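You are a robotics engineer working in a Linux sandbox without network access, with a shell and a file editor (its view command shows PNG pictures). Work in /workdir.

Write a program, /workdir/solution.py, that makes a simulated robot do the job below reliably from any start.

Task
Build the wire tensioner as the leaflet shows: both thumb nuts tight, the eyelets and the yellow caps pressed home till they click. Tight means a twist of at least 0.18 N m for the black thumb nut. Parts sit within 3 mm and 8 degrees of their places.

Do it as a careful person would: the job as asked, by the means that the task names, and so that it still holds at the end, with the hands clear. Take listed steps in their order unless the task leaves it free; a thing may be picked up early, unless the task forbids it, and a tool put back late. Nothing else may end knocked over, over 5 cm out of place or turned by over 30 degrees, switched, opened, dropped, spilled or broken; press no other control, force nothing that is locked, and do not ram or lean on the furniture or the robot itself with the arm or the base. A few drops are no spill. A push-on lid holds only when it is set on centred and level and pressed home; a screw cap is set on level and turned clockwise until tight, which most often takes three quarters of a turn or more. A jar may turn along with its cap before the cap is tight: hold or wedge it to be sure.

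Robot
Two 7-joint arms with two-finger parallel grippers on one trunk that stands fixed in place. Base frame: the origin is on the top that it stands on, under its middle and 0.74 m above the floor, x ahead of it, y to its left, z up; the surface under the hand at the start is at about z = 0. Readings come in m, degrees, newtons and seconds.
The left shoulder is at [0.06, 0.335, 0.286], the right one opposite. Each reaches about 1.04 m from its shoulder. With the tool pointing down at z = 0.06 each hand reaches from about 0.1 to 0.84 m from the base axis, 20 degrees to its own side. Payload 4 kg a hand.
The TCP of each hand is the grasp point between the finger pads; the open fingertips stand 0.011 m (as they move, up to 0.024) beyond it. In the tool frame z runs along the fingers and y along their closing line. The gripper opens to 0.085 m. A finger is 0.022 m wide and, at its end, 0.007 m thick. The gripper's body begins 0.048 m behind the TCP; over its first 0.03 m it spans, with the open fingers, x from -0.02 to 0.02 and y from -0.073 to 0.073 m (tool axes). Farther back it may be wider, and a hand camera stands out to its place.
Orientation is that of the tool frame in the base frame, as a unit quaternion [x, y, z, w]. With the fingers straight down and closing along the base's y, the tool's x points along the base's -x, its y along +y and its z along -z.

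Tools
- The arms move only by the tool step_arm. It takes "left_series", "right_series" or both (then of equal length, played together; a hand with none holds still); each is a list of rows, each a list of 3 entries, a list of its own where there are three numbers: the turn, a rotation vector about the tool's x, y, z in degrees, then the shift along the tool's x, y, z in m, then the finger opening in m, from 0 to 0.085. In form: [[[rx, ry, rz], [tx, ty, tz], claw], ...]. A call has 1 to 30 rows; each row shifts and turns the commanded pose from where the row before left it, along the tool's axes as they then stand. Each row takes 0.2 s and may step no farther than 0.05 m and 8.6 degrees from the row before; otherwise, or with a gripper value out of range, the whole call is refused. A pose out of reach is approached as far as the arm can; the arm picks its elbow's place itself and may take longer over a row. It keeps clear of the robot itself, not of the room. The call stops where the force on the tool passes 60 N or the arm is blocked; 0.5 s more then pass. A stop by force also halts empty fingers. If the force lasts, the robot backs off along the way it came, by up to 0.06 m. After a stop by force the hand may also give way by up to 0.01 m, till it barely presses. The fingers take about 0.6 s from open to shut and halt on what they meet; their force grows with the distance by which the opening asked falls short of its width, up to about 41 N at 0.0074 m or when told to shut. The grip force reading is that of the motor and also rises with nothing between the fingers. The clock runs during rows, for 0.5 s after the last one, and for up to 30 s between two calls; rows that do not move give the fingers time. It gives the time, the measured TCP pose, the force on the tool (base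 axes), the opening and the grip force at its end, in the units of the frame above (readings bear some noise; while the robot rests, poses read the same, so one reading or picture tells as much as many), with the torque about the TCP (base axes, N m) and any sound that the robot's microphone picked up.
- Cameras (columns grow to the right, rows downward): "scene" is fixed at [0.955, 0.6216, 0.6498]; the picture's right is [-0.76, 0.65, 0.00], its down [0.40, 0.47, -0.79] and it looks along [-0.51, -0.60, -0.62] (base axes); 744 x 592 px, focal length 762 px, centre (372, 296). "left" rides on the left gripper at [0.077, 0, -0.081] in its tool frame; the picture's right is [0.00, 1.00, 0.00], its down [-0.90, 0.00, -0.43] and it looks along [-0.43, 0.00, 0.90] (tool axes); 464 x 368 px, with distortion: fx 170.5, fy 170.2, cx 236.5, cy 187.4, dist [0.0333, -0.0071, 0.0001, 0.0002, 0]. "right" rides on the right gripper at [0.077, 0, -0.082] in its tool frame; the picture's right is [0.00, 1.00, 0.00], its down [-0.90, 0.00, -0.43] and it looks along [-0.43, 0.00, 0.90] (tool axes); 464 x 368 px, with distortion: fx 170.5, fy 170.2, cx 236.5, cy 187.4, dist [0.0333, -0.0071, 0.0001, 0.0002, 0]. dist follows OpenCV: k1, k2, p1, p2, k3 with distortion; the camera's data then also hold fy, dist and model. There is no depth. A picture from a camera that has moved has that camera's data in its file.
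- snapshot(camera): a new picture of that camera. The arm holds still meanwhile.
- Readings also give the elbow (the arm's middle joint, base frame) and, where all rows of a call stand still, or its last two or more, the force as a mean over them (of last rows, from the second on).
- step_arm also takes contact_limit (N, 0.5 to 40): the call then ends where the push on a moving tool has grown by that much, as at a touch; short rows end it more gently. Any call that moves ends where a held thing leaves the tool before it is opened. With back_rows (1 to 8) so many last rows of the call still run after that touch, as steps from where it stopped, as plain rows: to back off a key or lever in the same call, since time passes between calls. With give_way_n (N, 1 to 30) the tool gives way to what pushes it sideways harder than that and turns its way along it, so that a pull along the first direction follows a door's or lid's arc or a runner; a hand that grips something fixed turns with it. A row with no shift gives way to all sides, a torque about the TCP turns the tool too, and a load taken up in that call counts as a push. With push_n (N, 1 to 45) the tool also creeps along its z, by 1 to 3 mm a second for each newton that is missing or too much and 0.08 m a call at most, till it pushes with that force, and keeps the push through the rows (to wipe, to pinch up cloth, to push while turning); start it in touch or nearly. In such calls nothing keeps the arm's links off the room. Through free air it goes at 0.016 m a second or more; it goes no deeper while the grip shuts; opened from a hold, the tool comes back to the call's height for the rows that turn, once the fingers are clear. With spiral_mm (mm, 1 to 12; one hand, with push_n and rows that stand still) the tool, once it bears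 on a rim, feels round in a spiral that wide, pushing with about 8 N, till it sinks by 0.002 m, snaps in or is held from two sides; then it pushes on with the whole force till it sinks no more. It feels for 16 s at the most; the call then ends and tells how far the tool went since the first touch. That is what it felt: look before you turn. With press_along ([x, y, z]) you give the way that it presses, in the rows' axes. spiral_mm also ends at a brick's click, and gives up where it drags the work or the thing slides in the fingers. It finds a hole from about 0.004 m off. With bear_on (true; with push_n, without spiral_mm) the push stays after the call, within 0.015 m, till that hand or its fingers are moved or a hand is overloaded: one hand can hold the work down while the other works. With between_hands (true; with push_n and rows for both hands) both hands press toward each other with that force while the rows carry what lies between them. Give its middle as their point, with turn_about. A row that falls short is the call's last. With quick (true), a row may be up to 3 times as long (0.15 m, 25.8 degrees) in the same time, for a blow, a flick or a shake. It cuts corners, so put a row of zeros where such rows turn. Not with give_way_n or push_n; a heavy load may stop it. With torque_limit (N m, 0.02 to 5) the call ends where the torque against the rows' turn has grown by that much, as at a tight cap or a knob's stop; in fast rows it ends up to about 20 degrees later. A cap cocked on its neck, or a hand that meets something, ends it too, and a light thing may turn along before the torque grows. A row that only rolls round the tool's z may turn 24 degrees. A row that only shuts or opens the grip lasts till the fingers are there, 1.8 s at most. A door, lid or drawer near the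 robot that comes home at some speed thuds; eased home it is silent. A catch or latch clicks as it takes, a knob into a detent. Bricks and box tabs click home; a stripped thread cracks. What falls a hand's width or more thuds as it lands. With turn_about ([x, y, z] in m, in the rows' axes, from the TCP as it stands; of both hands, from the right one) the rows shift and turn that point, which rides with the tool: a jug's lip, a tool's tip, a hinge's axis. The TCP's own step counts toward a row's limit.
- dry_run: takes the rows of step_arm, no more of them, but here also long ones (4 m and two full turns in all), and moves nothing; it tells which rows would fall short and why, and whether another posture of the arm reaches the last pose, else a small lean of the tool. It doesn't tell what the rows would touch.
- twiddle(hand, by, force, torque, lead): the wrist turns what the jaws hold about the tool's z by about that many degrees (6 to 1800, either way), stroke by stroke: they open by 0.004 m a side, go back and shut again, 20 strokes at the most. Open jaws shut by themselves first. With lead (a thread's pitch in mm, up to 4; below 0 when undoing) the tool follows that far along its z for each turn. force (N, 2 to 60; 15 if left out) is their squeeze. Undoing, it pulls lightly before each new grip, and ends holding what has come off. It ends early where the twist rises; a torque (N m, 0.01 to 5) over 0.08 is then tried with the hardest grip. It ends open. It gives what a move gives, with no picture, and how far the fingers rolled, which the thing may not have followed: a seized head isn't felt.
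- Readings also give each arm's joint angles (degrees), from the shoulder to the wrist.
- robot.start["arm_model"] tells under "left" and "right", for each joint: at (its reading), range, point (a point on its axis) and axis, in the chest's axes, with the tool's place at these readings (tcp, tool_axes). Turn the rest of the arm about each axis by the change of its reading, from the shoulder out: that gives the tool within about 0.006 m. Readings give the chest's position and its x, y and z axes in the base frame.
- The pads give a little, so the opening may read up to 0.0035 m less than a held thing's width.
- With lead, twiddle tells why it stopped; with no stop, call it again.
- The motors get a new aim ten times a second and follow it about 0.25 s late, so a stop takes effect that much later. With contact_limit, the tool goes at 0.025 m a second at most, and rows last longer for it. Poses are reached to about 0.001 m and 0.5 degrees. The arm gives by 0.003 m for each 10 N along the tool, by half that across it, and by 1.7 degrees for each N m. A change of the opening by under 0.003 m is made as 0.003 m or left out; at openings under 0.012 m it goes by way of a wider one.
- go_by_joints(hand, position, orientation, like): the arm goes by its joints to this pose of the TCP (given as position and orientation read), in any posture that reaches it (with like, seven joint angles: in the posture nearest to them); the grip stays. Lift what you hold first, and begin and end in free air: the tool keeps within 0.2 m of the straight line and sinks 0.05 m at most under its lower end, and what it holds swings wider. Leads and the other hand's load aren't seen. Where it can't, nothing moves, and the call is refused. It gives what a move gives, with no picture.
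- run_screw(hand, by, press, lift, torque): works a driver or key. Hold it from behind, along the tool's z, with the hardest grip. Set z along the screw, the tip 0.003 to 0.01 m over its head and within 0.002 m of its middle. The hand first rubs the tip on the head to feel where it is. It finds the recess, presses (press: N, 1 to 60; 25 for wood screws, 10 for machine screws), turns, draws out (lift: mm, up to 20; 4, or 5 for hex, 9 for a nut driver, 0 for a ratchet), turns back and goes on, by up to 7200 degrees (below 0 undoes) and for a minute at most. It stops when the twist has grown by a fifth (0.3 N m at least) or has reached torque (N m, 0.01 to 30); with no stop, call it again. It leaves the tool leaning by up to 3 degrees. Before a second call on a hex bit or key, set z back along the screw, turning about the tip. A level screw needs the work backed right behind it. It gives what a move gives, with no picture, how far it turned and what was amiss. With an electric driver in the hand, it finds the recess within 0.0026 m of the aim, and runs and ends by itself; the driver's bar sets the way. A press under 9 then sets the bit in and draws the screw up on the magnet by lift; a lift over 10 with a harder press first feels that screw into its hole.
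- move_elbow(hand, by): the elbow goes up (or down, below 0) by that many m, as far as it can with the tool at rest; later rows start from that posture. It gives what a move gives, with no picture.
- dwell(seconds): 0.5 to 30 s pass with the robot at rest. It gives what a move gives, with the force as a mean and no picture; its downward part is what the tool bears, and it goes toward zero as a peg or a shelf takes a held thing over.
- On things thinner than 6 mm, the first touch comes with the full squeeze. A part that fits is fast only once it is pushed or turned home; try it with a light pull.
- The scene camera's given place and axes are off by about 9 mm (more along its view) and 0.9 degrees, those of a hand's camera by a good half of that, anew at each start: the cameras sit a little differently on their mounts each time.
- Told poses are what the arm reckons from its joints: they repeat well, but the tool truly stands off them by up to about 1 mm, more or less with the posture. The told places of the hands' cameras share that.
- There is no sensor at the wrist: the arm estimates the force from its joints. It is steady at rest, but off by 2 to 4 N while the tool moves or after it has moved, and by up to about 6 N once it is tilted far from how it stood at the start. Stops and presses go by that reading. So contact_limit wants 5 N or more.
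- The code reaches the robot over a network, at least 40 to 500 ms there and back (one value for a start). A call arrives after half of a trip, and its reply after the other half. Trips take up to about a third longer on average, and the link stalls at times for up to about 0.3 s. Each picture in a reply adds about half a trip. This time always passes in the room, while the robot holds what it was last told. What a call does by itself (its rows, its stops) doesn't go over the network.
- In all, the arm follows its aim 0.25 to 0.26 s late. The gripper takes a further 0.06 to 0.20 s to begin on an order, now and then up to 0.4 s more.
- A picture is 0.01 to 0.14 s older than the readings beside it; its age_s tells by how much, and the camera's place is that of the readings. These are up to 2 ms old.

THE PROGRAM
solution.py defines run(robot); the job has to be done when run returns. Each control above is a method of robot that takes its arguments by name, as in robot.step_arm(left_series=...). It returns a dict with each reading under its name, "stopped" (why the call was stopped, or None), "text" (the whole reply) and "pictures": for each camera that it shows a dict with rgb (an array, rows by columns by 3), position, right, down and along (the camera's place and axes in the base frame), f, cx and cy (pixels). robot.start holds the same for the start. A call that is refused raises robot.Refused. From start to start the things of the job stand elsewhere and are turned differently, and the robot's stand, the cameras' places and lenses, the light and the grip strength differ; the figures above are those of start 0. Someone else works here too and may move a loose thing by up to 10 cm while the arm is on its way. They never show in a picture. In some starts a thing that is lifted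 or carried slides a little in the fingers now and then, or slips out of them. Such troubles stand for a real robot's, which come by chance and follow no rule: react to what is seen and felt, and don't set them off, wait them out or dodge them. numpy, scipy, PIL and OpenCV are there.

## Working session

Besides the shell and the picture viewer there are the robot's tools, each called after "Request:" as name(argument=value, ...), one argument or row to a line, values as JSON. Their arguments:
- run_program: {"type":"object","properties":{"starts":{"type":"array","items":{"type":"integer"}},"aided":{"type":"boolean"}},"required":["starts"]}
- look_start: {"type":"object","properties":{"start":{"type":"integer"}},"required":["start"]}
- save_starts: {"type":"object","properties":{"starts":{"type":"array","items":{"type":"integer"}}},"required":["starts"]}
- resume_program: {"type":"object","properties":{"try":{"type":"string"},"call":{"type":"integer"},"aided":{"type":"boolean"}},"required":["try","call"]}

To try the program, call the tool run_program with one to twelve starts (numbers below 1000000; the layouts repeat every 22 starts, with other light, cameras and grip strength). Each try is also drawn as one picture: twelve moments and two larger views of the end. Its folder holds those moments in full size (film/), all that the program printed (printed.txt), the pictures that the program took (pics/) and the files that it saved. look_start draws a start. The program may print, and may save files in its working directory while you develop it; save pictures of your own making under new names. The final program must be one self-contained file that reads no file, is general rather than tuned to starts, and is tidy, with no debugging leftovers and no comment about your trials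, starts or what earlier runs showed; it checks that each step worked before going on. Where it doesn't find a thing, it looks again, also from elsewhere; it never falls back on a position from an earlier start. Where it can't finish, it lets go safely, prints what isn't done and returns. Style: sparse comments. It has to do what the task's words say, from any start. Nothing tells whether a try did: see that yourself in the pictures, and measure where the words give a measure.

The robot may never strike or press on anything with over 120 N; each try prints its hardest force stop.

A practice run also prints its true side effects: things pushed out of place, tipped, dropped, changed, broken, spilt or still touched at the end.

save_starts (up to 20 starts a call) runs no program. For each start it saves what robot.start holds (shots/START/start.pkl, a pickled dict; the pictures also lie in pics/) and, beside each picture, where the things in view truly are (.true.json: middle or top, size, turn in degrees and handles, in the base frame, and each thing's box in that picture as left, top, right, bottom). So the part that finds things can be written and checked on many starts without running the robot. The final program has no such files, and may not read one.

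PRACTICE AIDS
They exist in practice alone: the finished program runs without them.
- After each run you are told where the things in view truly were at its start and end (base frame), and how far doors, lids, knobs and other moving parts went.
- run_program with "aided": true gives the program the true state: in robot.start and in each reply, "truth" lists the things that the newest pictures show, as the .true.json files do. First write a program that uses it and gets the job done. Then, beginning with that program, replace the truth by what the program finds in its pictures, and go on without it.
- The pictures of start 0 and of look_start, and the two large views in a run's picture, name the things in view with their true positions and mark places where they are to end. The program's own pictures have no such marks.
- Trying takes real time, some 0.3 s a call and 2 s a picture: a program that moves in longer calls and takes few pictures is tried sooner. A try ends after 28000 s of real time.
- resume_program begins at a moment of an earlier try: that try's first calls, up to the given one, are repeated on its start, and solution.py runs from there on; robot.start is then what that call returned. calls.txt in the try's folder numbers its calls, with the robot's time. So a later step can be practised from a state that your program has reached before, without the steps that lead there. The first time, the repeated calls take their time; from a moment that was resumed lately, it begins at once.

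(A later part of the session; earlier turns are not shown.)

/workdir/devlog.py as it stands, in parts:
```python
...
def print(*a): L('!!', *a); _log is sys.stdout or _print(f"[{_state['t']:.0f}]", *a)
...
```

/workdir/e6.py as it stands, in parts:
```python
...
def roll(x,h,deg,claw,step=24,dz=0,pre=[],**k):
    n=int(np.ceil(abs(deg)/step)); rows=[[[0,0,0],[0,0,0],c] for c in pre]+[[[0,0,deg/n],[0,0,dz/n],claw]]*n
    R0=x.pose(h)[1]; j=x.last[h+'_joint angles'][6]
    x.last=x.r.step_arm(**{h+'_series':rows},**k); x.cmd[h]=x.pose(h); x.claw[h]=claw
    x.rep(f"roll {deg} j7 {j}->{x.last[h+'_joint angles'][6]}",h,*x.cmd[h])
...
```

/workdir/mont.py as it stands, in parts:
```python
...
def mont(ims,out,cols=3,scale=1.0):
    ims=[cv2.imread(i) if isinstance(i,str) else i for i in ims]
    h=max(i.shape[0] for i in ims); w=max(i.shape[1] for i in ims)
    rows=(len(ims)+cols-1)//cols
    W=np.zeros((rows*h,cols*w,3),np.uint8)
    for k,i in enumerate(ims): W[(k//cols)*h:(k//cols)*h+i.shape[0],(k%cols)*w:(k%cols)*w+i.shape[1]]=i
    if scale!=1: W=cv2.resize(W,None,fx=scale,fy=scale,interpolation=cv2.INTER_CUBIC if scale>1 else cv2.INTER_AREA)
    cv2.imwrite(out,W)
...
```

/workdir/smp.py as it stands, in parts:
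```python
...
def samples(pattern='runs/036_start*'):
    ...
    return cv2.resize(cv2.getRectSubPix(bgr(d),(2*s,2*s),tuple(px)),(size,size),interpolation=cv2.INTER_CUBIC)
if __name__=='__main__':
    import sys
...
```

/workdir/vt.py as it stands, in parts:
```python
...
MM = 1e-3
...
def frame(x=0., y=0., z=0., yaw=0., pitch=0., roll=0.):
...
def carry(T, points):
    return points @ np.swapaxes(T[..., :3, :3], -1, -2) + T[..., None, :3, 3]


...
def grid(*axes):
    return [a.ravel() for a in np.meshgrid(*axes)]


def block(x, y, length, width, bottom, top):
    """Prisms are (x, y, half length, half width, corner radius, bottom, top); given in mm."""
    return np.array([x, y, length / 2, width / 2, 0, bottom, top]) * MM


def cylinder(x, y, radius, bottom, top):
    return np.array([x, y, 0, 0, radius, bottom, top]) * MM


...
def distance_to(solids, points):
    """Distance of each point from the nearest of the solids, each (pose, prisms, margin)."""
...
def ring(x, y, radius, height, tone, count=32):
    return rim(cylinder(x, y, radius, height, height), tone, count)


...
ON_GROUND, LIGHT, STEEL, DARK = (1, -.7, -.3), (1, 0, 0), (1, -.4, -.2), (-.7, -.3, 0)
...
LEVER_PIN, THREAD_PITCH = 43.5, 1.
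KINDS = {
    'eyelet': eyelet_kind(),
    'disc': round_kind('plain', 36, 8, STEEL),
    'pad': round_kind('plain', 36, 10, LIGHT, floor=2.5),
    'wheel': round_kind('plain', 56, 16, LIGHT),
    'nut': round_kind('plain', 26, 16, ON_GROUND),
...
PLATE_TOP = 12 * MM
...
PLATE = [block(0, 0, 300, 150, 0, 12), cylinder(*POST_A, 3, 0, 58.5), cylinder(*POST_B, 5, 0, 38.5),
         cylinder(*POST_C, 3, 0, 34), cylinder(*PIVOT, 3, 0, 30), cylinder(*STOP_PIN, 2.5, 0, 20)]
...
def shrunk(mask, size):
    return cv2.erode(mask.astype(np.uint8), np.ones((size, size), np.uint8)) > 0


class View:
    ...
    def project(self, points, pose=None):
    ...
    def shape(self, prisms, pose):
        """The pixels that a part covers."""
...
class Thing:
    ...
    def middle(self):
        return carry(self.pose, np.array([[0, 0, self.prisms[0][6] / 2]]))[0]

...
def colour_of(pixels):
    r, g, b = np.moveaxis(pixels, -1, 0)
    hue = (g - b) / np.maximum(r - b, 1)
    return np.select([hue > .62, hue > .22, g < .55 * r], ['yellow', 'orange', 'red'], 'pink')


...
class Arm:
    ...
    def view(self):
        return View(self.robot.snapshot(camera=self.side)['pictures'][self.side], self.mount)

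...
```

View /workdir/m.png

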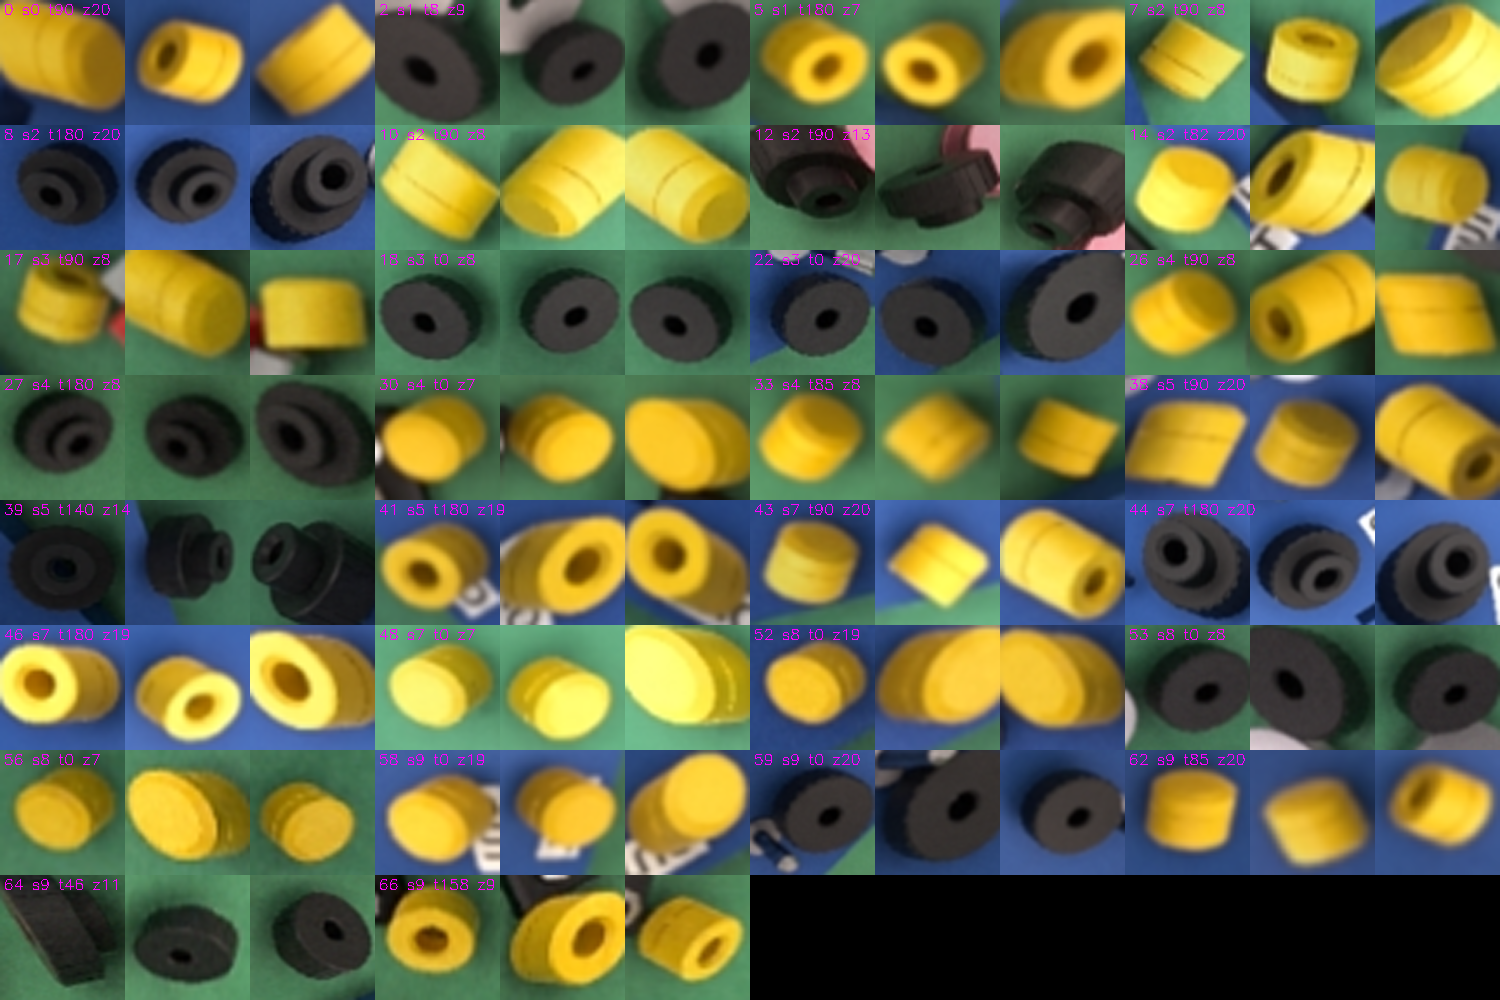

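```bash
cd /workdir && cat > lie.py <<'EOF'
from vt import *
DIRECTIONS = ring(0, 0, 1, 0, LIGHT, 24)[:, 3:5]
def corners(prisms):
    points=[]
    for x, y, a, b, r, bottom, top in prisms:
        flat = r * DIRECTIONS if r else np.c_[tuple(grid([-a, a], [-b, b]))]
        points += [np.c_[flat + (x, y), np.full(len(flat), z)] for z in (bottom, top)]
    return np.vstack(points)
BODY={k:KINDS[k].prisms for k in KINDS}
BODY['nut']=[cylinder(0,0,13,7,16),cylinder(0,0,7,0,7)]
BODY['cap']=[cylinder(0,0,8,0,12.5),cylinder(0,0,7,0,14)]
BODY['lever']=BODY['lever'][:3]
def extents(view, kind, middle):
    family = view.plain & shrunk(~view.warm, 3) if kind.colour == 'plain' else view.warm & (colour_of(view.image) == kind.colour)
    reach = .6 * kind.length + 8
    near = view.shape([cylinder(0, 0, reach, -8, 10)], frame(*middle))
    count, labels = cv2.connectedComponents((family & near).astype(np.uint8), connectivity=4)
    core = view.shape([cylinder(0, 0, .4 * kind.length, -4, 4)], frame(*middle))
    sizes=np.bincount(labels[core], minlength=2)[1:]
    if sizes.max() < 20: return None
    patch = labels == 1 + sizes.argmax()
    tint = .8 * view.image[..., 1:].max(2) - view.image[..., 0]
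    grown = ~shrunk(~patch, 3)
    border=~shrunk(~patch, 5) & ~grown & view.ground
    if not border.any(): return None
    level = (np.median(tint[patch > shrunk(patch, 5)]) + np.median(tint[border])) / 2
    fine = [cv2.resize(image.astype(np.float32), None, fx=3, fy=3) for image in (tint, grown)]
    pixels = (np.argwhere((fine[0] < level) & (fine[1] > .5))[:, ::-1] - 1) / 3
    return (pixels @ DIRECTIONS.T).max(0)

def lie_of(views, name, middle, debug=False):
    kind, random = KINDS[name], np.random.default_rng(0)
    hull = corners(BODY[name]); centre = (hull.min(0) + hull.max(0)) / 2
    seen = [(view, reach) for view in views for reach in [extents(view, kind, middle)] if reach is not None]
    if len(seen) < 2: return None, 9
    slopes = np.vstack([DIRECTIONS @ (view.project(middle + MM * np.eye(3)) - view.project(middle[None])).T for view, _ in seen])
    play = np.kron(np.eye(len(seen)), np.c_[DIRECTIONS, np.ones(24)])
    terms = np.c_[slopes, play]
    prior = np.r_[[.001] * 3, [.3, .3, .6] * len(seen)]
    poses = np.tile(frame(*middle), (1500, 1, 1))
    poses[:, :3, :3] = Rotation.random(len(poses), random).as_matrix()
    for spread in (10, 8, 5, 3, 2, 1, 0):
        points = carry(poses, hull - centre)
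        errors = np.hstack([reach - (view.project(points) @ DIRECTIONS.T).max(1) for view, reach in seen])
        weights = np.ones_like(errors)
        for _ in range(3):
            pull = terms.T * weights[:, None]
            shifts = np.linalg.solve(pull @ terms + np.diag(prior), pull @ errors[..., None])[..., 0]
            rest = errors - shifts @ terms.T
            weights = 1 / (1 + (rest / np.where(rest > 0, .7, 1.5)) ** 2)
        costs = ((rest ** 2 * weights).sum(1) + shifts ** 2 @ prior) / errors.shape[1]
        poses[:, :3, 3] += shifts[:, :3] * MM
        order = np.argsort(costs)[:25]
        best = poses[order[0]]
        poses = poses[order].repeat(12, 0) @ frame(0, 0, 0, *random.normal(0, spread, (3, 300)) * (np.arange(300) % 12 > 0))
    if debug: return best @ frame(*-centre), costs[order[0]], shifts[order[0]]
    return best @ frame(*-centre), costs[order[0]]
if __name__=='__main__':
    import sys,time
    from smp import *
    rng=np.random.default_rng(1); ims=[]
    for i,s in enumerate(samples()):
        k=s['kind']
        if k not in sys.argv[1:]: continue
        t=s['truth']; c=np.array(t['centre']); V=[view(d) for d in s['views']]
        m=c+np.r_[rng.normal(0,.002,2),0]; m[2]=KINDS[k].height/2+(.012 if c[2]>.018 and k!='lever' else 0); t0=time.time()
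        r=lie_of(V,k,m,True)
        if r[0] is None: print(i,k,'none'); continue
        P,cost,sh=r; h=corners(KINDS[k].prisms); mid=carry(P,((h.min(0)+h.max(0))/2)[None])[0]
        tilt=np.degrees(np.arccos(P[2,2]))
        print(i,k,'true',t['tilt'],'est',round(tilt),'err',((mid-c)*1e3).round(1),'low',round(carry(P,corners(BODY[k]))[:,2].min()*1e3,1),'cost',round(cost,3),'bias',sh[5::3].round(1),round(time.time()-t0,1))
        row=[]
        for d,v in zip(s['views'],V):
            px=v.project(c[None])[0]; S=int((max(t['size'])*.6+.008)*170/norm(c-v.eye)*1.3); z=125/(2*S)
            im=cv2.resize(cv2.getRectSubPix(bgr(d),(2*S,2*S),tuple(px)),(125,125),interpolation=cv2.INTER_CUBIC)
            q=((v.project(carry(P,corners(BODY[k])))-px)*z+62)*16
            cv2.polylines(im,[cv2.convexHull(q.astype(np.int32))],True,(255,255,255),1,cv2.LINE_AA,4); row.append(im)
        ims.append(lab(np.hstack(row+[row[0]*0]*(3-len(row))),f"{i} t{t['tilt']} e{tilt:.0f} c{cost:.2f}"))
    mont(ims,'m.png',4)
EOF
python lie.py cap nut
```

```text
0 cap true 90 est 98 err [ 0.5  1.  -0.2] low 11.1 cost 0.116 bias [-0.3 -0.2 -0.7] 0.2
2 nut true 8 est 50 err [-9.   1.   0.1] low -1.4 cost 1.24 bias [5.5 5.8 5.2] 0.1
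5 cap true 180 est 177 err [ 0.1  0.5 -0.5] low -0.8 cost 0.054 bias [0.5 0.4 0.3] 0.1
7 cap true 90 est 92 err [ 0.4 -0.1  0. ] low -0.1 cost 0.088 bias [-0.6 -0.1 -0.4] 0.2
8 nut true 180 est 4 err [ 2.   1.9 -1.7] low 9.8 cost 0.622 bias [-2.3 -1.8  2.7] 0.2
10 cap true 90 est 93 err [ 0.3  0.1 -0.6] low -0.9 cost 0.095 bias [-0.5 -0.5 -0.5] 0.2
12 nut true 90 est 52 err [ 1.8 -6.8 -0.6] low 1.5 cost 0.862 bias [3.4 1.2 3. ] 0.2
14 cap true 82 est 88 err [ 0.4 -0.2 -0.5] low 11.2 cost 0.12 bias [-0.2 -0.5 -0.4] 0.2
17 cap true 90 est 94 err [ 1.7 -0.1 -1. ] low -1.3 cost 0.187 bias [-0.1 -0.1  0.2] 0.2
18 nut true 0 est 3 err [-0.3 -0.2  0.9] low 0.5 cost 0.188 bias [-0.9 -0.5 -0.7] 0.2
22 nut true 0 est 104 err [1.7 1.9 5.3] low 10.7 cost 0.545 bias [-0.7 -0.3  2.7] 0.2
26 cap true 90 est 97 err [ 0.4  0.7 -0.2] low -0.8 cost 0.11 bias [ 0.3  0.3 -0.5] 0.1
27 nut true 180 est 5 err [-0.3 -0.5 -6.1] low -6.7 cost 0.116 bias [ 0.1 -0.   0.3] 0.1
30 cap true 0 est 177 err [ 1.2  0.6 -1.2] low -1.5 cost 0.101 bias [1.  0.7 0.2] 0.2
33 cap true 85 est 92 err [0.1 0.4 0.5] low 0.3 cost 0.076 bias [ 0.2 -0.  -0.1] 0.2
38 cap true 90 est 93 err [0.7 2.1 0. ] low 11.8 cost 0.17 bias [-1.1 -0.5 -0.6] 0.2
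39 nut true 140 est 136 err [-0.1 -0.  -0.6] low -1.4 cost 0.28 bias [ 0.7  0.6 -0. ] 0.1
41 cap true 180 est 175 err [ 0.5  0.6 -0.6] low 10.9 cost 0.077 bias [-0.2  0.1 -0.1] 0.1
43 cap true 90 est 85 err [-0.1  0.1 -0.4] low 11.1 cost 0.103 bias [-0.1 -0.4 -0.4] 0.2
44 nut true 180 est 86 err [ 5.5 -3.   0.1] low 7.2 cost 0.585 bias [-2.  -1.5  1. ] 0.2
46 cap true 180 est 178 err [ 0.2 -0.8 -0.4] low 11.4 cost 0.112 bias [-0.2 -0.3 -0.3] 0.2
48 cap true 0 est 178 err [ 0.3 -1.4 -1.5] low -1.8 cost 0.09 bias [-0.  -0.   0.1] 0.2
52 cap true 0 est 179 err [-0.7  1.7 -1.5] low 10.3 cost 0.078 bias [ 0.1 -0.1 -0. ] 0.2
53 nut true 0 est 33 err [-5.1 -7.9  0.9] low -1.6 cost 1.226 bias [4.9 4.8 4.1] 0.1
56 cap true 0 est 178 err [ 1.  -0.9 -1.3] low -1.5 cost 0.049 bias [0.1 0.1 0.1] 0.2
58 cap true 0 est 177 err [ 0.3 -0.2 -1.2] low 10.5 cost 0.122 bias [0.1 0.  0.3] 0.2
59 nut true 0 est 77 err [-0.4  1.4  0.4] low 7.5 cost 0.602 bias [2.  2.2 0.3] 0.1
62 cap true 85 est 89 err [ 0.1 -0.  -0.1] low 11.8 cost 0.097 bias [ 0.  -0.3 -0. ] 0.1
64 nut true 46 est 48 err [ 2.2  0.3 -1.5] low -1.1 cost 0.192 bias [-0.  -0.1  0.6] 0.2
66 cap true 158 est 28 err [ 0.9 -0.2  0.5] low -0.4 cost 0.097 bias [0.2 0.3 0.2] 0.1
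```

View /workdir/m.png

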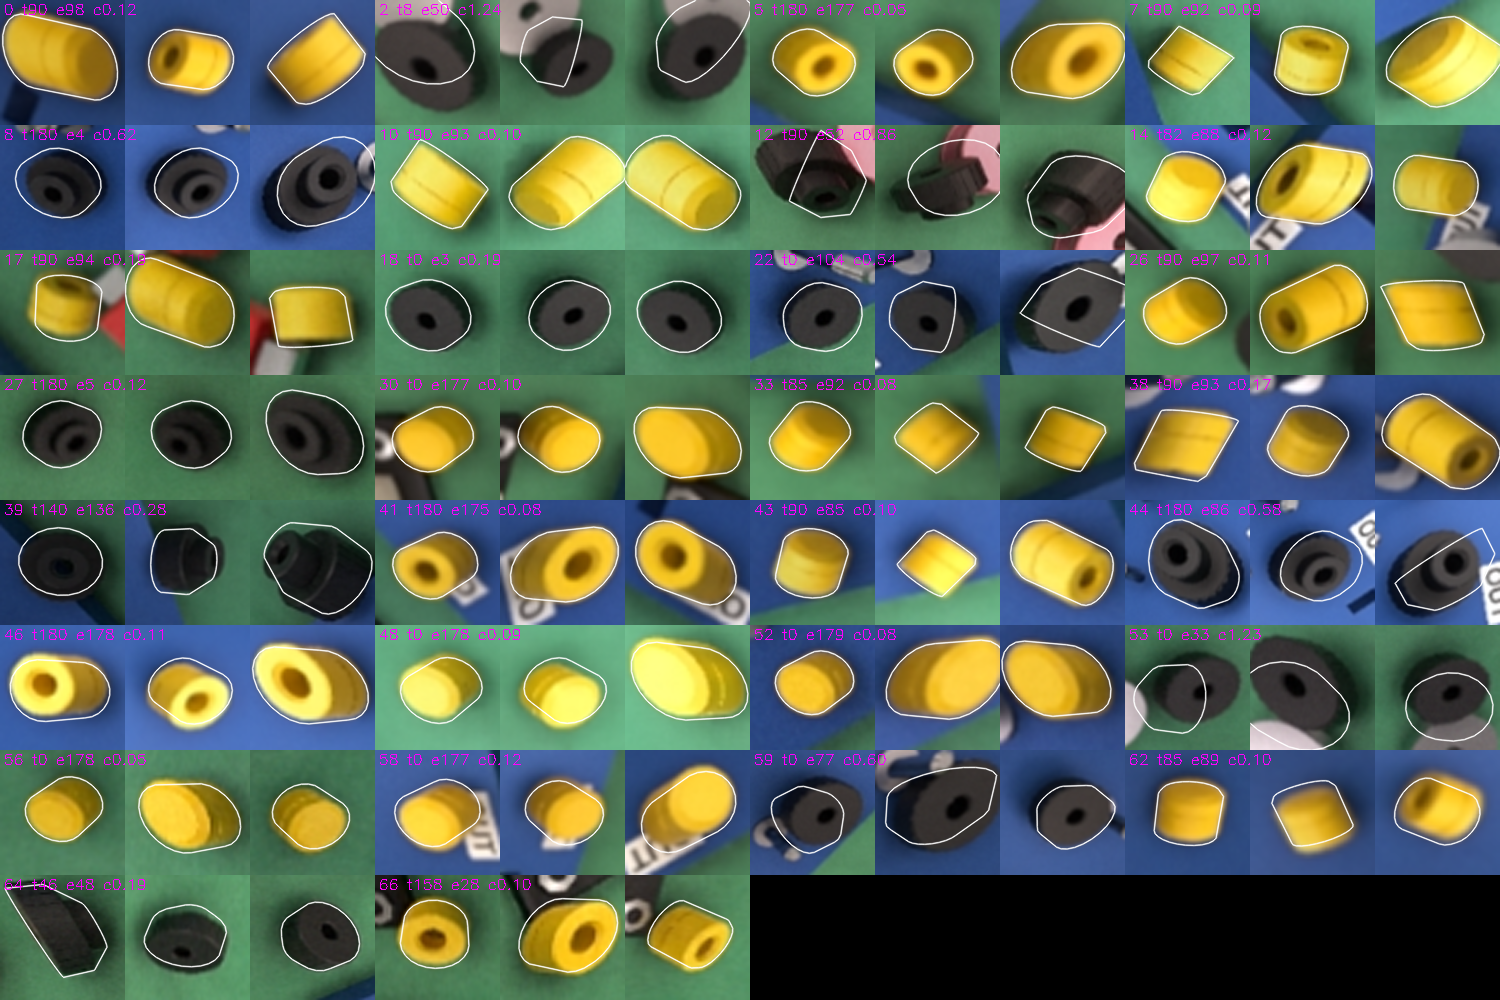

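```bash
cd /workdir && python lie.py lever eyelet pulley disc pad wheel | cut -d' ' -f1-30 | sed 's/ bias.*//'
```

```text
1 wheel true 90 est 90 err [ 1.3 -1.  -4.4] low -4.4 cost 1.012
3 lever true 0 est 169 err [  0.4   0.7 -19.3] low -1.3 cost 0.307
4 eyelet true 90 est 86 err [-2.8 -1.1 -5.4] low -7.2 cost 0.572
6 pulley true 180 est 0 err [ 0.8 -0.1  0. ] low 11.9 cost 0.055
9 eyelet true 90 est 86 err [-0.8 -4.   0.1] low -15.7 cost 0.569
11 pulley true 90 est 89 err [-1.5 -1.9  0.1] low 0.1 cost 0.302
13 disc true 0 est 168 err [ 1.5 -1.   0.9] low 9.3 cost 0.619
15 eyelet true 90 est 81 err [ 3.8  1.1 -3.9] low -17.2 cost 0.696
16 wheel true 15 est 85 err [-0.   4.  -6.6] low -8.0 cost 0.904
19 lever true 90 est 93 err [ 1.6  0.2 -0.8] low -0.7 cost 0.104
20 eyelet true 90 est 87 err [ 6.2  2.7 -5.6] low -19.5 cost 0.512
21 pulley true 0 est 173 err [ 0.5 -0.3  0.4] low -1.5 cost 0.215
23 disc true 0 est 7 err [-1.2 -0.   2.6] low 0.4 cost 0.42
24 eyelet true 90 est 90 err [ 2.  -4.5 -6.2] low -7.8 cost 0.521
25 pad true 23 est 166 err [ 0.6  1.2 -1.8] low -0.0 cost 0.375
28 lever true 19 est 70 err [ 10.2   1.6 -11.3] low -6.2 cost 0.612
29 eyelet true 90 est 103 err [ 3.9 -0.5  1. ] low -13.5 cost 0.386
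31 pulley true 90 est 89 err [ 0.3 -0.1  0.8] low 12.7 cost 0.066
32 disc true 0 est 5 err [0.7 0.2 3.4] low 13.7 cost 0.338
34 eyelet true 90 est 83 err [ 3.7 -3.8 -3.6] low -13.5 cost 0.563
35 pad true 150 est 63 err [0.4 1.  2.7] low -2.7 cost 0.845
36 wheel true 90 est 86 err [-1.1 -0.9 -4.1] low 7.5 cost 0.643
37 pulley true 0 est 175 err [ 4.7  4.2 -2.8] low 8.0 cost 1.106
40 eyelet true 90 est 120 err [ 3.6 -4.1 -4.4] low -10.5 cost 0.625
42 pulley true 180 est 3 err [-0.   1.1  0.1] low -0.6 cost 0.04
45 eyelet true 90 est 97 err [-3.9 -1.6 -4.9] low -18.8 cost 0.599
47 disc true 0 est 7 err [ 0.4 -2.3  2.9] low 12.7 cost 0.544
49 eyelet none
50 wheel true 0 est 2 err [-1.9 -1.5  0.3] low 11.5 cost 0.528
51 pulley true 0 est 1 err [-0.2 -2.   1.4] low 1.3 cost 0.239
54 lever true 0 est 168 err [ -0.9   1.9 -20.5] low -9.9 cost 0.703
55 eyelet true 90 est 113 err [-3.8 -0.4 -2.9] low -10.4 cost 0.54
57 pulley true 180 est 43 err [ 1.5 -1.   0.7] low -8.6 cost 0.279
60 lever true 9 est 100 err [  0.9   7.9 -17.8] low -9.6 cost 0.797
61 eyelet true 90 est 76 err [-6.5 -1.4 -3.9] low -10.7 cost 0.707
63 pulley true 90 est 89 err [ 0.6 -0.5  0.9] low 12.9 cost 0.231
65 disc true 180 est 91 err [-0.3  0.2  0. ] low -14.1 cost 0.506
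67 pad true 0 est 176 err [ 1.3 -0.4  0.5] low -0.9 cost 0.291
68 wheel true 90 est 124 err [ 7.3 -6.6 -2. ] low -1.6 cost 1.022
```

View /workdir/m.png

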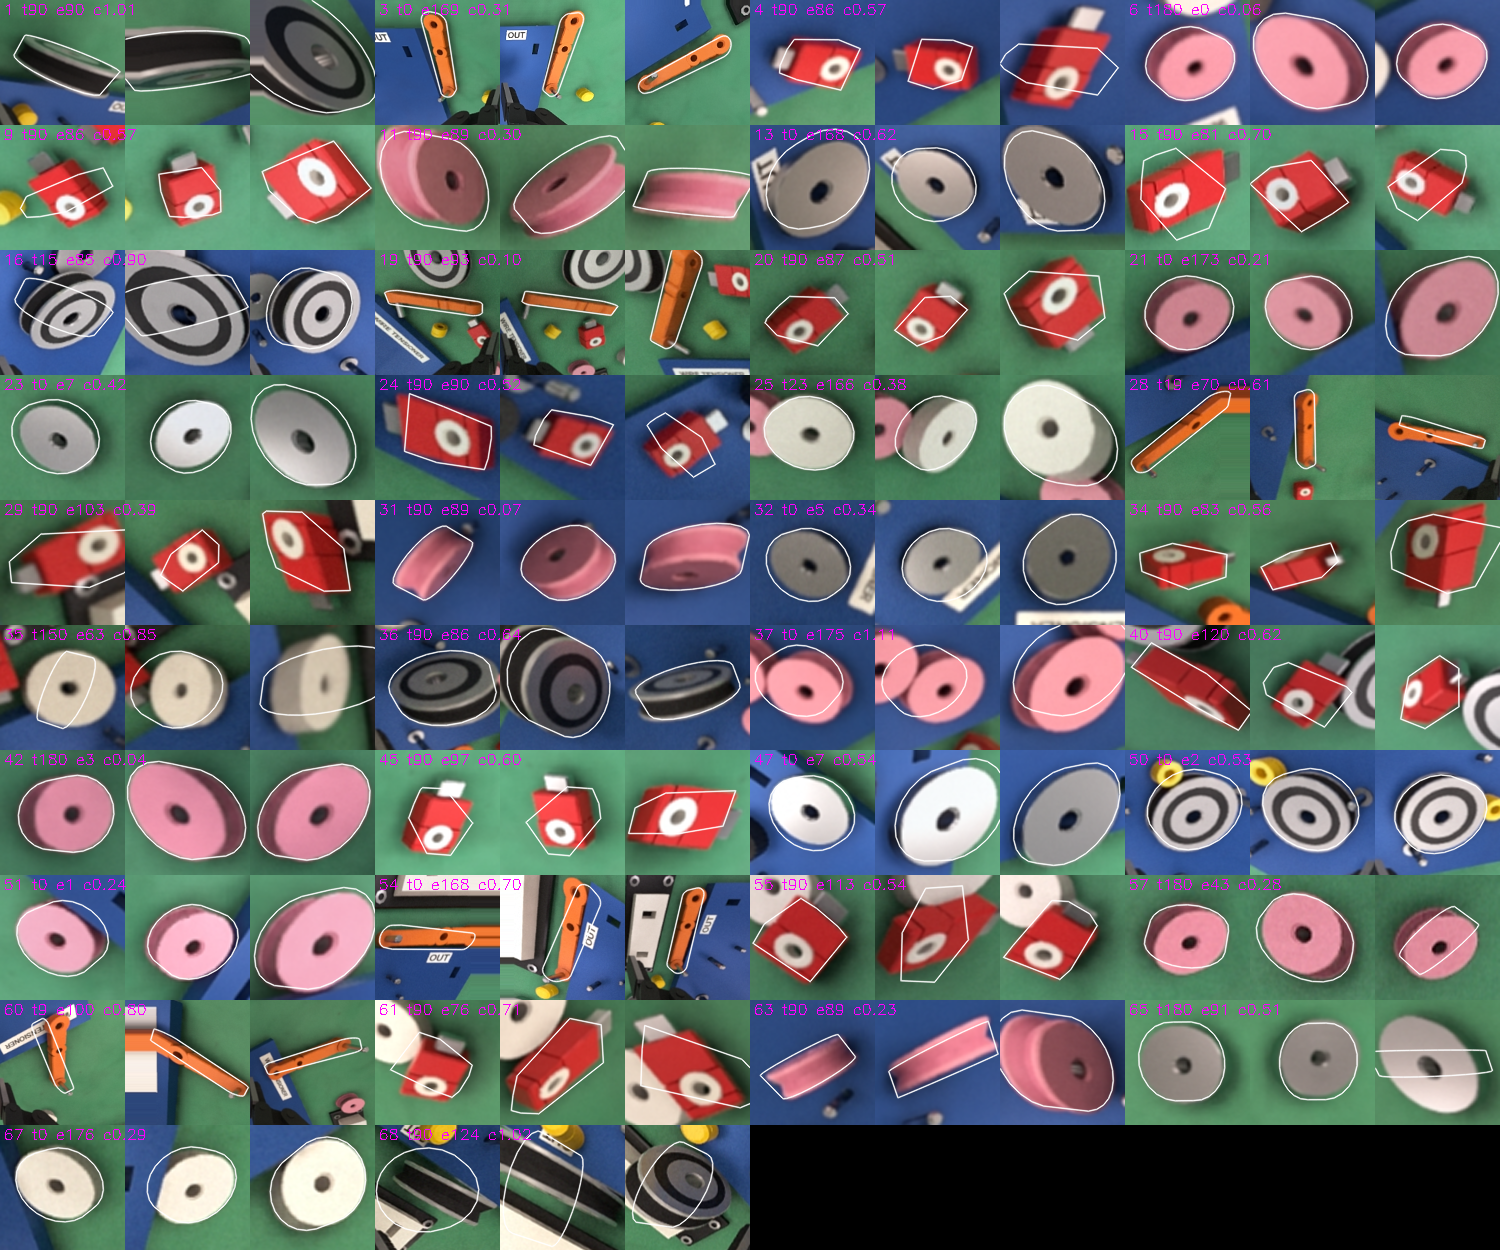

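```bash
cd /workdir && cat > lie.py <<'EOF'
from vt import *
from scipy.ndimage import map_coordinates
DIRECTIONS = ring(0, 0, 1, 0, LIGHT, 48)[:, 3:5]
def corners(prisms):
    points=[]
    for x, y, a, b, r, bottom, top in prisms:
        flat = r * DIRECTIONS[::2] if r else np.c_[tuple(grid([-a, a], [-b, b]))]
        points += [np.c_[flat + (x, y), np.full(len(flat), z)] for z in (bottom, top)]
    return np.vstack(points)
BODY={k:KINDS[k].prisms for k in KINDS}
BODY['nut']=[cylinder(0,0,13,7,16),cylinder(0,0,7,0,7)]
BODY['cap']=[cylinder(0,0,7.7,0,13.5)]
BODY['lever']=BODY['lever'][:3]
BODY['eyelet']=BODY['eyelet'][:1]
def bore(x, top): return [(x,0,0,-1),(x,0,top,1)]
MARKS={k:bore(0,KINDS[k].height/MM) for k in KINDS}
MARKS['cap']=MARKS['cap'][:1]
MARKS['eyelet']=bore(-14.5,13)+bore(-5.5,13)+[(18,0,6.5,0)]
MARKS['lever']=bore(-41.5,10)+bore(-11.5,8)+[(LEVER_PIN,0,z,0) for z in (20,28)]

def cues(view, kind, name):
    if kind.colour == 'plain':
        table = np.median(view.image[view.green][:, 1]) if view.green.any() else 140.
        white = view.image[..., 0] / min(255, 1.7 * table)
        body = view.plain & (white < .5 if name == 'nut' else white > .28 * (name != 'wheel'))
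    else:
        body = view.warm & (colour_of(view.image) == kind.colour)
    body = binary_fill_holes(body).astype(np.uint8)
    field = cv2.distanceTransform(1 - body, cv2.DIST_L2, 5) - cv2.distanceTransform(body, cv2.DIST_L2, 5) + body - .5
    red = view.image[..., 0]
    dark = red < .72 * cv2.morphologyEx(red, cv2.MORPH_CLOSE, np.ones((15, 15), np.uint8))
    marks = dark | view.plain & (kind.colour != 'plain')
    return cv2.GaussianBlur(field, (0, 0), .7), cv2.GaussianBlur(2 * marks.astype(np.float32) - 1, (0, 0), 1)

def sample(image, pixels):
    return cv2.remap(image, pixels.astype(np.float32), None, cv2.INTER_LINEAR, borderMode=cv2.BORDER_REPLICATE)

def lie_of(views, name, middle, ground_at, W=.25):
    kind, random = KINDS[name], np.random.default_rng(0)
    hull = corners(BODY[name]); centre = (hull.min(0) + hull.max(0)) / 2
    marks = np.array(MARKS[name], float); spots = marks[:, :3] * MM - centre
    maps = [cues(view, kind, name) for view in views]
    slopes = np.array([(view.project(middle + MM * np.eye(3)) - view.project(middle[None])).T for view in views])
    terms = np.vstack(DIRECTIONS @ slopes)
    poses = frame(*(middle + random.normal(0, 3 * MM, (3000, 3))).T)
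    poses[:, :3, :3] = Rotation.random(len(poses), random).as_matrix()
    for spread in (12, 8, 5, 3, 2, 1, 0):
        contours = []
        for view in views:
            pixels = view.project(carry(poses, hull - centre))
            outer = np.take_along_axis(pixels, (DIRECTIONS[::2] @ pixels.transpose(0, 2, 1)).argmax(2)[..., None], 1).repeat(2, 1)
            contours.append((outer + np.roll(outer, -1, 1)) / 2)
        shifts, scale = np.zeros((len(poses), 3)), 1 + spread / 5
        for _ in range(4):
            errors = np.hstack([sample(field, contour + (shifts @ slope.T)[:, None]) for (field, _), contour, slope in zip(maps, contours, slopes)])
            weights = 1 / (1 + (errors / scale / np.where(errors > 0, 2, .8)) ** 2)
            pull = terms.T * weights[:, None]
            shifts -= np.linalg.solve(pull @ terms + np.eye(3), pull @ errors[..., None])[..., 0]
        poses[:, :3, 3] += shifts * MM
        misfit = (errors ** 2 * weights).mean(1) / scale ** 2
        found = 0
        for view, (_, marked) in zip(views, maps):
            facing = ((view.eye - middle) / norm(view.eye - middle) * poses[:, :3, 2]).sum(1)[:, None] * marks[:, 3]
            found = found + (np.where(marks[:, 3], np.clip(3 * facing - .9, 0, 1), .5) * sample(marked, view.project(carry(poses, spots)))).sum(1)
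        sunk = ground_at - carry(poses, corners(kind.prisms if name == 'lever' else BODY[name]) - centre)[..., 2].min(1)
        costs = misfit - W * found / len(views) / (len(marks) / 2) ** .5 + .1 * np.maximum(sunk / MM - 2, 0)
        order = np.argsort(costs)[:40]
        best = poses[order[0]]
        poses = poses[order].repeat(12, 0) @ frame(0, 0, 0, *random.normal(0, spread, (3, 480)) * (np.arange(480) % 12 > 0))
    return best @ frame(*-centre), misfit[order[0]], found[order[0]]
if __name__=='__main__':
    import sys,time
    from smp import *
    rng=np.random.default_rng(1); ims=[]; out=[]
    for i,s in enumerate(samples()):
        k=s['kind']
        if k not in sys.argv[1:] and len(sys.argv)>1: continue
        t=s['truth']; c=np.array(t['centre']); V=[view(d) for d in s['views']]
        g=PLATE_TOP*(distance_to([(s['plate'],PLATE[:1],0)],c*(1,1,0)+(0,0,.006))<0); 
        m=c+np.r_[rng.normal(0,.002,2),0]; m[2]=KINDS[k].height/2+g; t0=time.time()
        inner=distance_to([(s['plate'],[block(0,0,300,150,-100,100)],0)],c)<-KINDS[k].length/2*MM
        P,cost,f=lie_of(V,k,m,PLATE_TOP*inner); h=corners(KINDS[k].prisms); mid=carry(P,((h.min(0)+h.max(0))/2)[None])[0]
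        tilt=np.degrees(np.arccos(P[2,2])); tt=t['tilt']
        if k=='eyelet': tt=0
        if k not in('cap','nut','lever'): tilt=min(tilt,180-tilt); tt=min(tt,180-tt)
        bad=abs(tilt-tt)>12 or norm(mid-c)>.0035
        out.append(f"{'BAD ' if bad else ''}{i} {k} {tt}/{tilt:.0f} d{norm(mid-c)*1e3:.1f} c{cost:.2f} f{f:.1f}")
        row=[]
        for d,v in zip(s['views'],V):
            px=v.project(c[None])[0]; S=int((max(t['size'])*.6+.008)*170/norm(c-v.eye)*1.3); z=125/(2*S)
            im=cv2.resize(cv2.getRectSubPix(bgr(d),(2*S,2*S),tuple(px)),(125,125),interpolation=cv2.INTER_CUBIC)
            q=((v.project(carry(P,corners(BODY[k])))-px)*z+62)*16
            cv2.polylines(im,[cv2.convexHull(q.astype(np.int32))],True,(255,255,255),1,cv2.LINE_AA,4); row.append(im)
        if bad: ims.append(lab(np.hstack(row+[row[0]*0]*(3-len(row))),f"{i} t{t['tilt']} e{tilt:.0f} c{cost:.2f}"))
    print('; '.join(sorted(out,key=lambda o:o.replace('BAD ','').split()[1]))); print(len(ims),'bad',round(time.time()-t0,1))
    mont(ims,'m.png',4)
EOF
python lie.py
```

```text
0 cap 90/99 d1.0 c1.17 f0.8; 5 cap 180/173 d0.5 c0.18 f2.3; BAD 7 cap 90/103 d0.7 c0.41 f0.3; 10 cap 90/95 d0.9 c0.34 f0.0; BAD 14 cap 82/101 d0.7 c0.57 f0.9; 17 cap 90/94 d1.4 c0.58 f0.5; 26 cap 90/101 d0.6 c0.27 f0.5; BAD 30 cap 0/93 d0.8 c0.14 f0.0; 33 cap 85/92 d0.7 c0.13 f0.0; BAD 38 cap 90/43 d1.6 c1.31 f0.0; 41 cap 180/175 d0.9 c0.73 f2.7; BAD 43 cap 90/25 d0.8 c0.95 f0.0; BAD 46 cap 180/166 d1.2 c1.23 f1.1; 48 cap 0/7 d1.7 c0.57 f0.0; 52 cap 0/8 d1.8 c0.69 f0.0; 56 cap 0/8 d1.2 c0.21 f0.0; BAD 58 cap 0/17 d0.6 c0.93 f0.0; BAD 62 cap 85/42 d0.9 c0.95 f0.0; 66 cap 158/166 d0.7 c0.25 f2.5; 13 disc 0/12 d3.0 c1.29 f-0.1; BAD 23 disc 0/17 d3.3 c1.39 f2.2; BAD 32 disc 0/22 d4.8 c0.93 f-2.3; BAD 47 disc 0/35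 d6.1 c1.34 f-0.3; BAD 65 disc 0/12 d3.5 c1.44 f0.2; 4 eyelet 0/4 d1.4 c1.41 f6.3; 9 eyelet 0/11 d1.4 c1.92 f4.4; 15 eyelet 0/11 d1.6 c1.80 f5.6; 20 eyelet 0/8 d2.4 c2.19 f4.9; 24 eyelet 0/6 d2.3 c1.49 f5.3; BAD 29 eyelet 0/34 d1.1 c1.34 f5.1; BAD 34 eyelet 0/76 d1.1 c1.89 f2.4; BAD 40 eyelet 0/48 d1.1 c1.82 f3.7; BAD 45 eyelet 0/16 d3.8 c1.74 f3.9; BAD 49 eyelet 0/82 d778.9 c4.00 f-0.6; BAD 55 eyelet 0/33 d1.5 c1.83 f4.9; BAD 61 eyelet 0/32 d4.7 c1.93 f1.1; 3 lever 0/2 d1.4 c1.28 f5.9; 19 lever 90/89 d1.5 c0.74 f2.9; 28 lever 19/22 d1.9 c1.03 f4.8; BAD 54 lever 0/76 d11.8 c0.87 f-2.0; 60 lever 9/10 d0.4 c1.23 f6.8; 2 nut 8/11 d1.2 c0.58 f2.8; BAD 8 nut 180/157 d4.2 c1.78 f0.1; BAD 12 nut 90/57 d1.7 c1.07 f0.8; BAD 18 nut 0/13 d2.0 c1.08 f2.5; 22 nut 0/8 d1.2 c1.30 f2.7; 27 nut 180/173 d1.3 c0.51 f2.8; 39 nut 140/130 d0.9 c0.94 f0.4; BAD 44 nut 180/177 d3.8 c2.07 f2.6; BAD 53 nut 0/14 d1.2 c0.58 f2.9; 59 nut 0/9 d1.6 c0.98 f0.6; 64 nut 46/44 d2.9 c0.75 f1.5; 25 pad 23/21 d1.7 c0.26 f2.6; 35 pad 30/29 d1.8 c0.25 f1.9; 67 pad 0/1 d1.3 c0.61 f2.9; 6 pulley 0/3 d0.8 c0.20 f2.8; 11 pulley 90/87 d3.1 c1.62 f-0.0; 21 pulley 0/8 d0.7 c0.83 f2.9; 31 pulley 90/89 d0.8 c0.22 f0.9; 37 pulley 0/3 d0.6 c0.16 f2.9; 42 pulley 0/5 d1.1 c0.27 f3.0; 51 pulley 0/9 d2.4 c1.05 f2.6; 57 pulley 0/4 d1.7 c0.69 f2.9; 63 pulley 90/88 d2.0 c1.04 f0.8; 1 wheel 90/89 d0.3 c0.60 f-0.9; 16 wheel 15/16 d1.1 c0.34 f2.8; 36 wheel 90/90 d0.8 c0.58 f0.8; 50 wheel 0/1 d0.9 c0.21 f3.0; BAD 68 wheel 90/27 d20.5 c0.63 f1.6
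26 bad 0.2
```

```bash
cd /workdir; ls; wc -l src/*; cat build.sh
```

```text
a.png
am.py
ba.py
bg
build.sh
cal11.pkl
caps.pkl
cs.py
det.pkl
det.txt
devlog.py
e1.py
e2.py
e3.py
e4.py
e4h.py
e5.py
e6.py
e7.py
e8.py
ed.py
exp1.py
exp2.py
exp3.py
eye.py
f0.txt
f1.txt
fake.py
fall.txt
fk.sh
l0.txt
l15.txt
l17.txt
l21.txt
l3.txt
ld.py
lie.py
log.txt
m.png
mont.py
ns.py
p.py
p1.py
pics
put.py
rect.py
rp.py
runs
shim.py
shots
smp.py
smp_cache.pkl
solution.py
src
src_ctx7
src_ctx8
src_old
start0
summ.py
t1.py
t2.py
t_15.py
t_15b.py
t_15c.py
t_3.py
t_57.py
t_c1.py
t_c2.py
t_c3.py
t_c4.py
t_d1.py
t_d2.py
t_det.py
t_e.py
t_feas.py
t_fix.py
t_h.py
t_l17.py
t_leaf.py
t_load.py
t_n.py
t_n2.py
t_over.py
t_pl.py
t_pl2.py
t_r.py
t_rep.py
t_sight.py
t_slip.py
t_t.py
t_tone.py
t_v.py
t_w.py
t_way.py
t_way2.py
t_why.py
tr.py
v
vis0.py
vt.py
vw.py
x1.py
x2.py
x3.py
x4.py
x5.py
xl.py
  299 src/a_geometry.py
  372 src/b_vision.py
  289 src/c_arm.py
  124 src/d_bench.py
  679 src/e_job.py
 1763 total
#!/bin/sh
cd /workdir; cat src/a_geometry.py src/b_vision.py src/c_arm.py src/d_bench.py src/e_job.py > vt.py
if [ "$1" = dev ]; then cat vt.py devlog.py > solution.py; elif [ "$1" = clean ]; then cp vt.py solution.py; fi
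```

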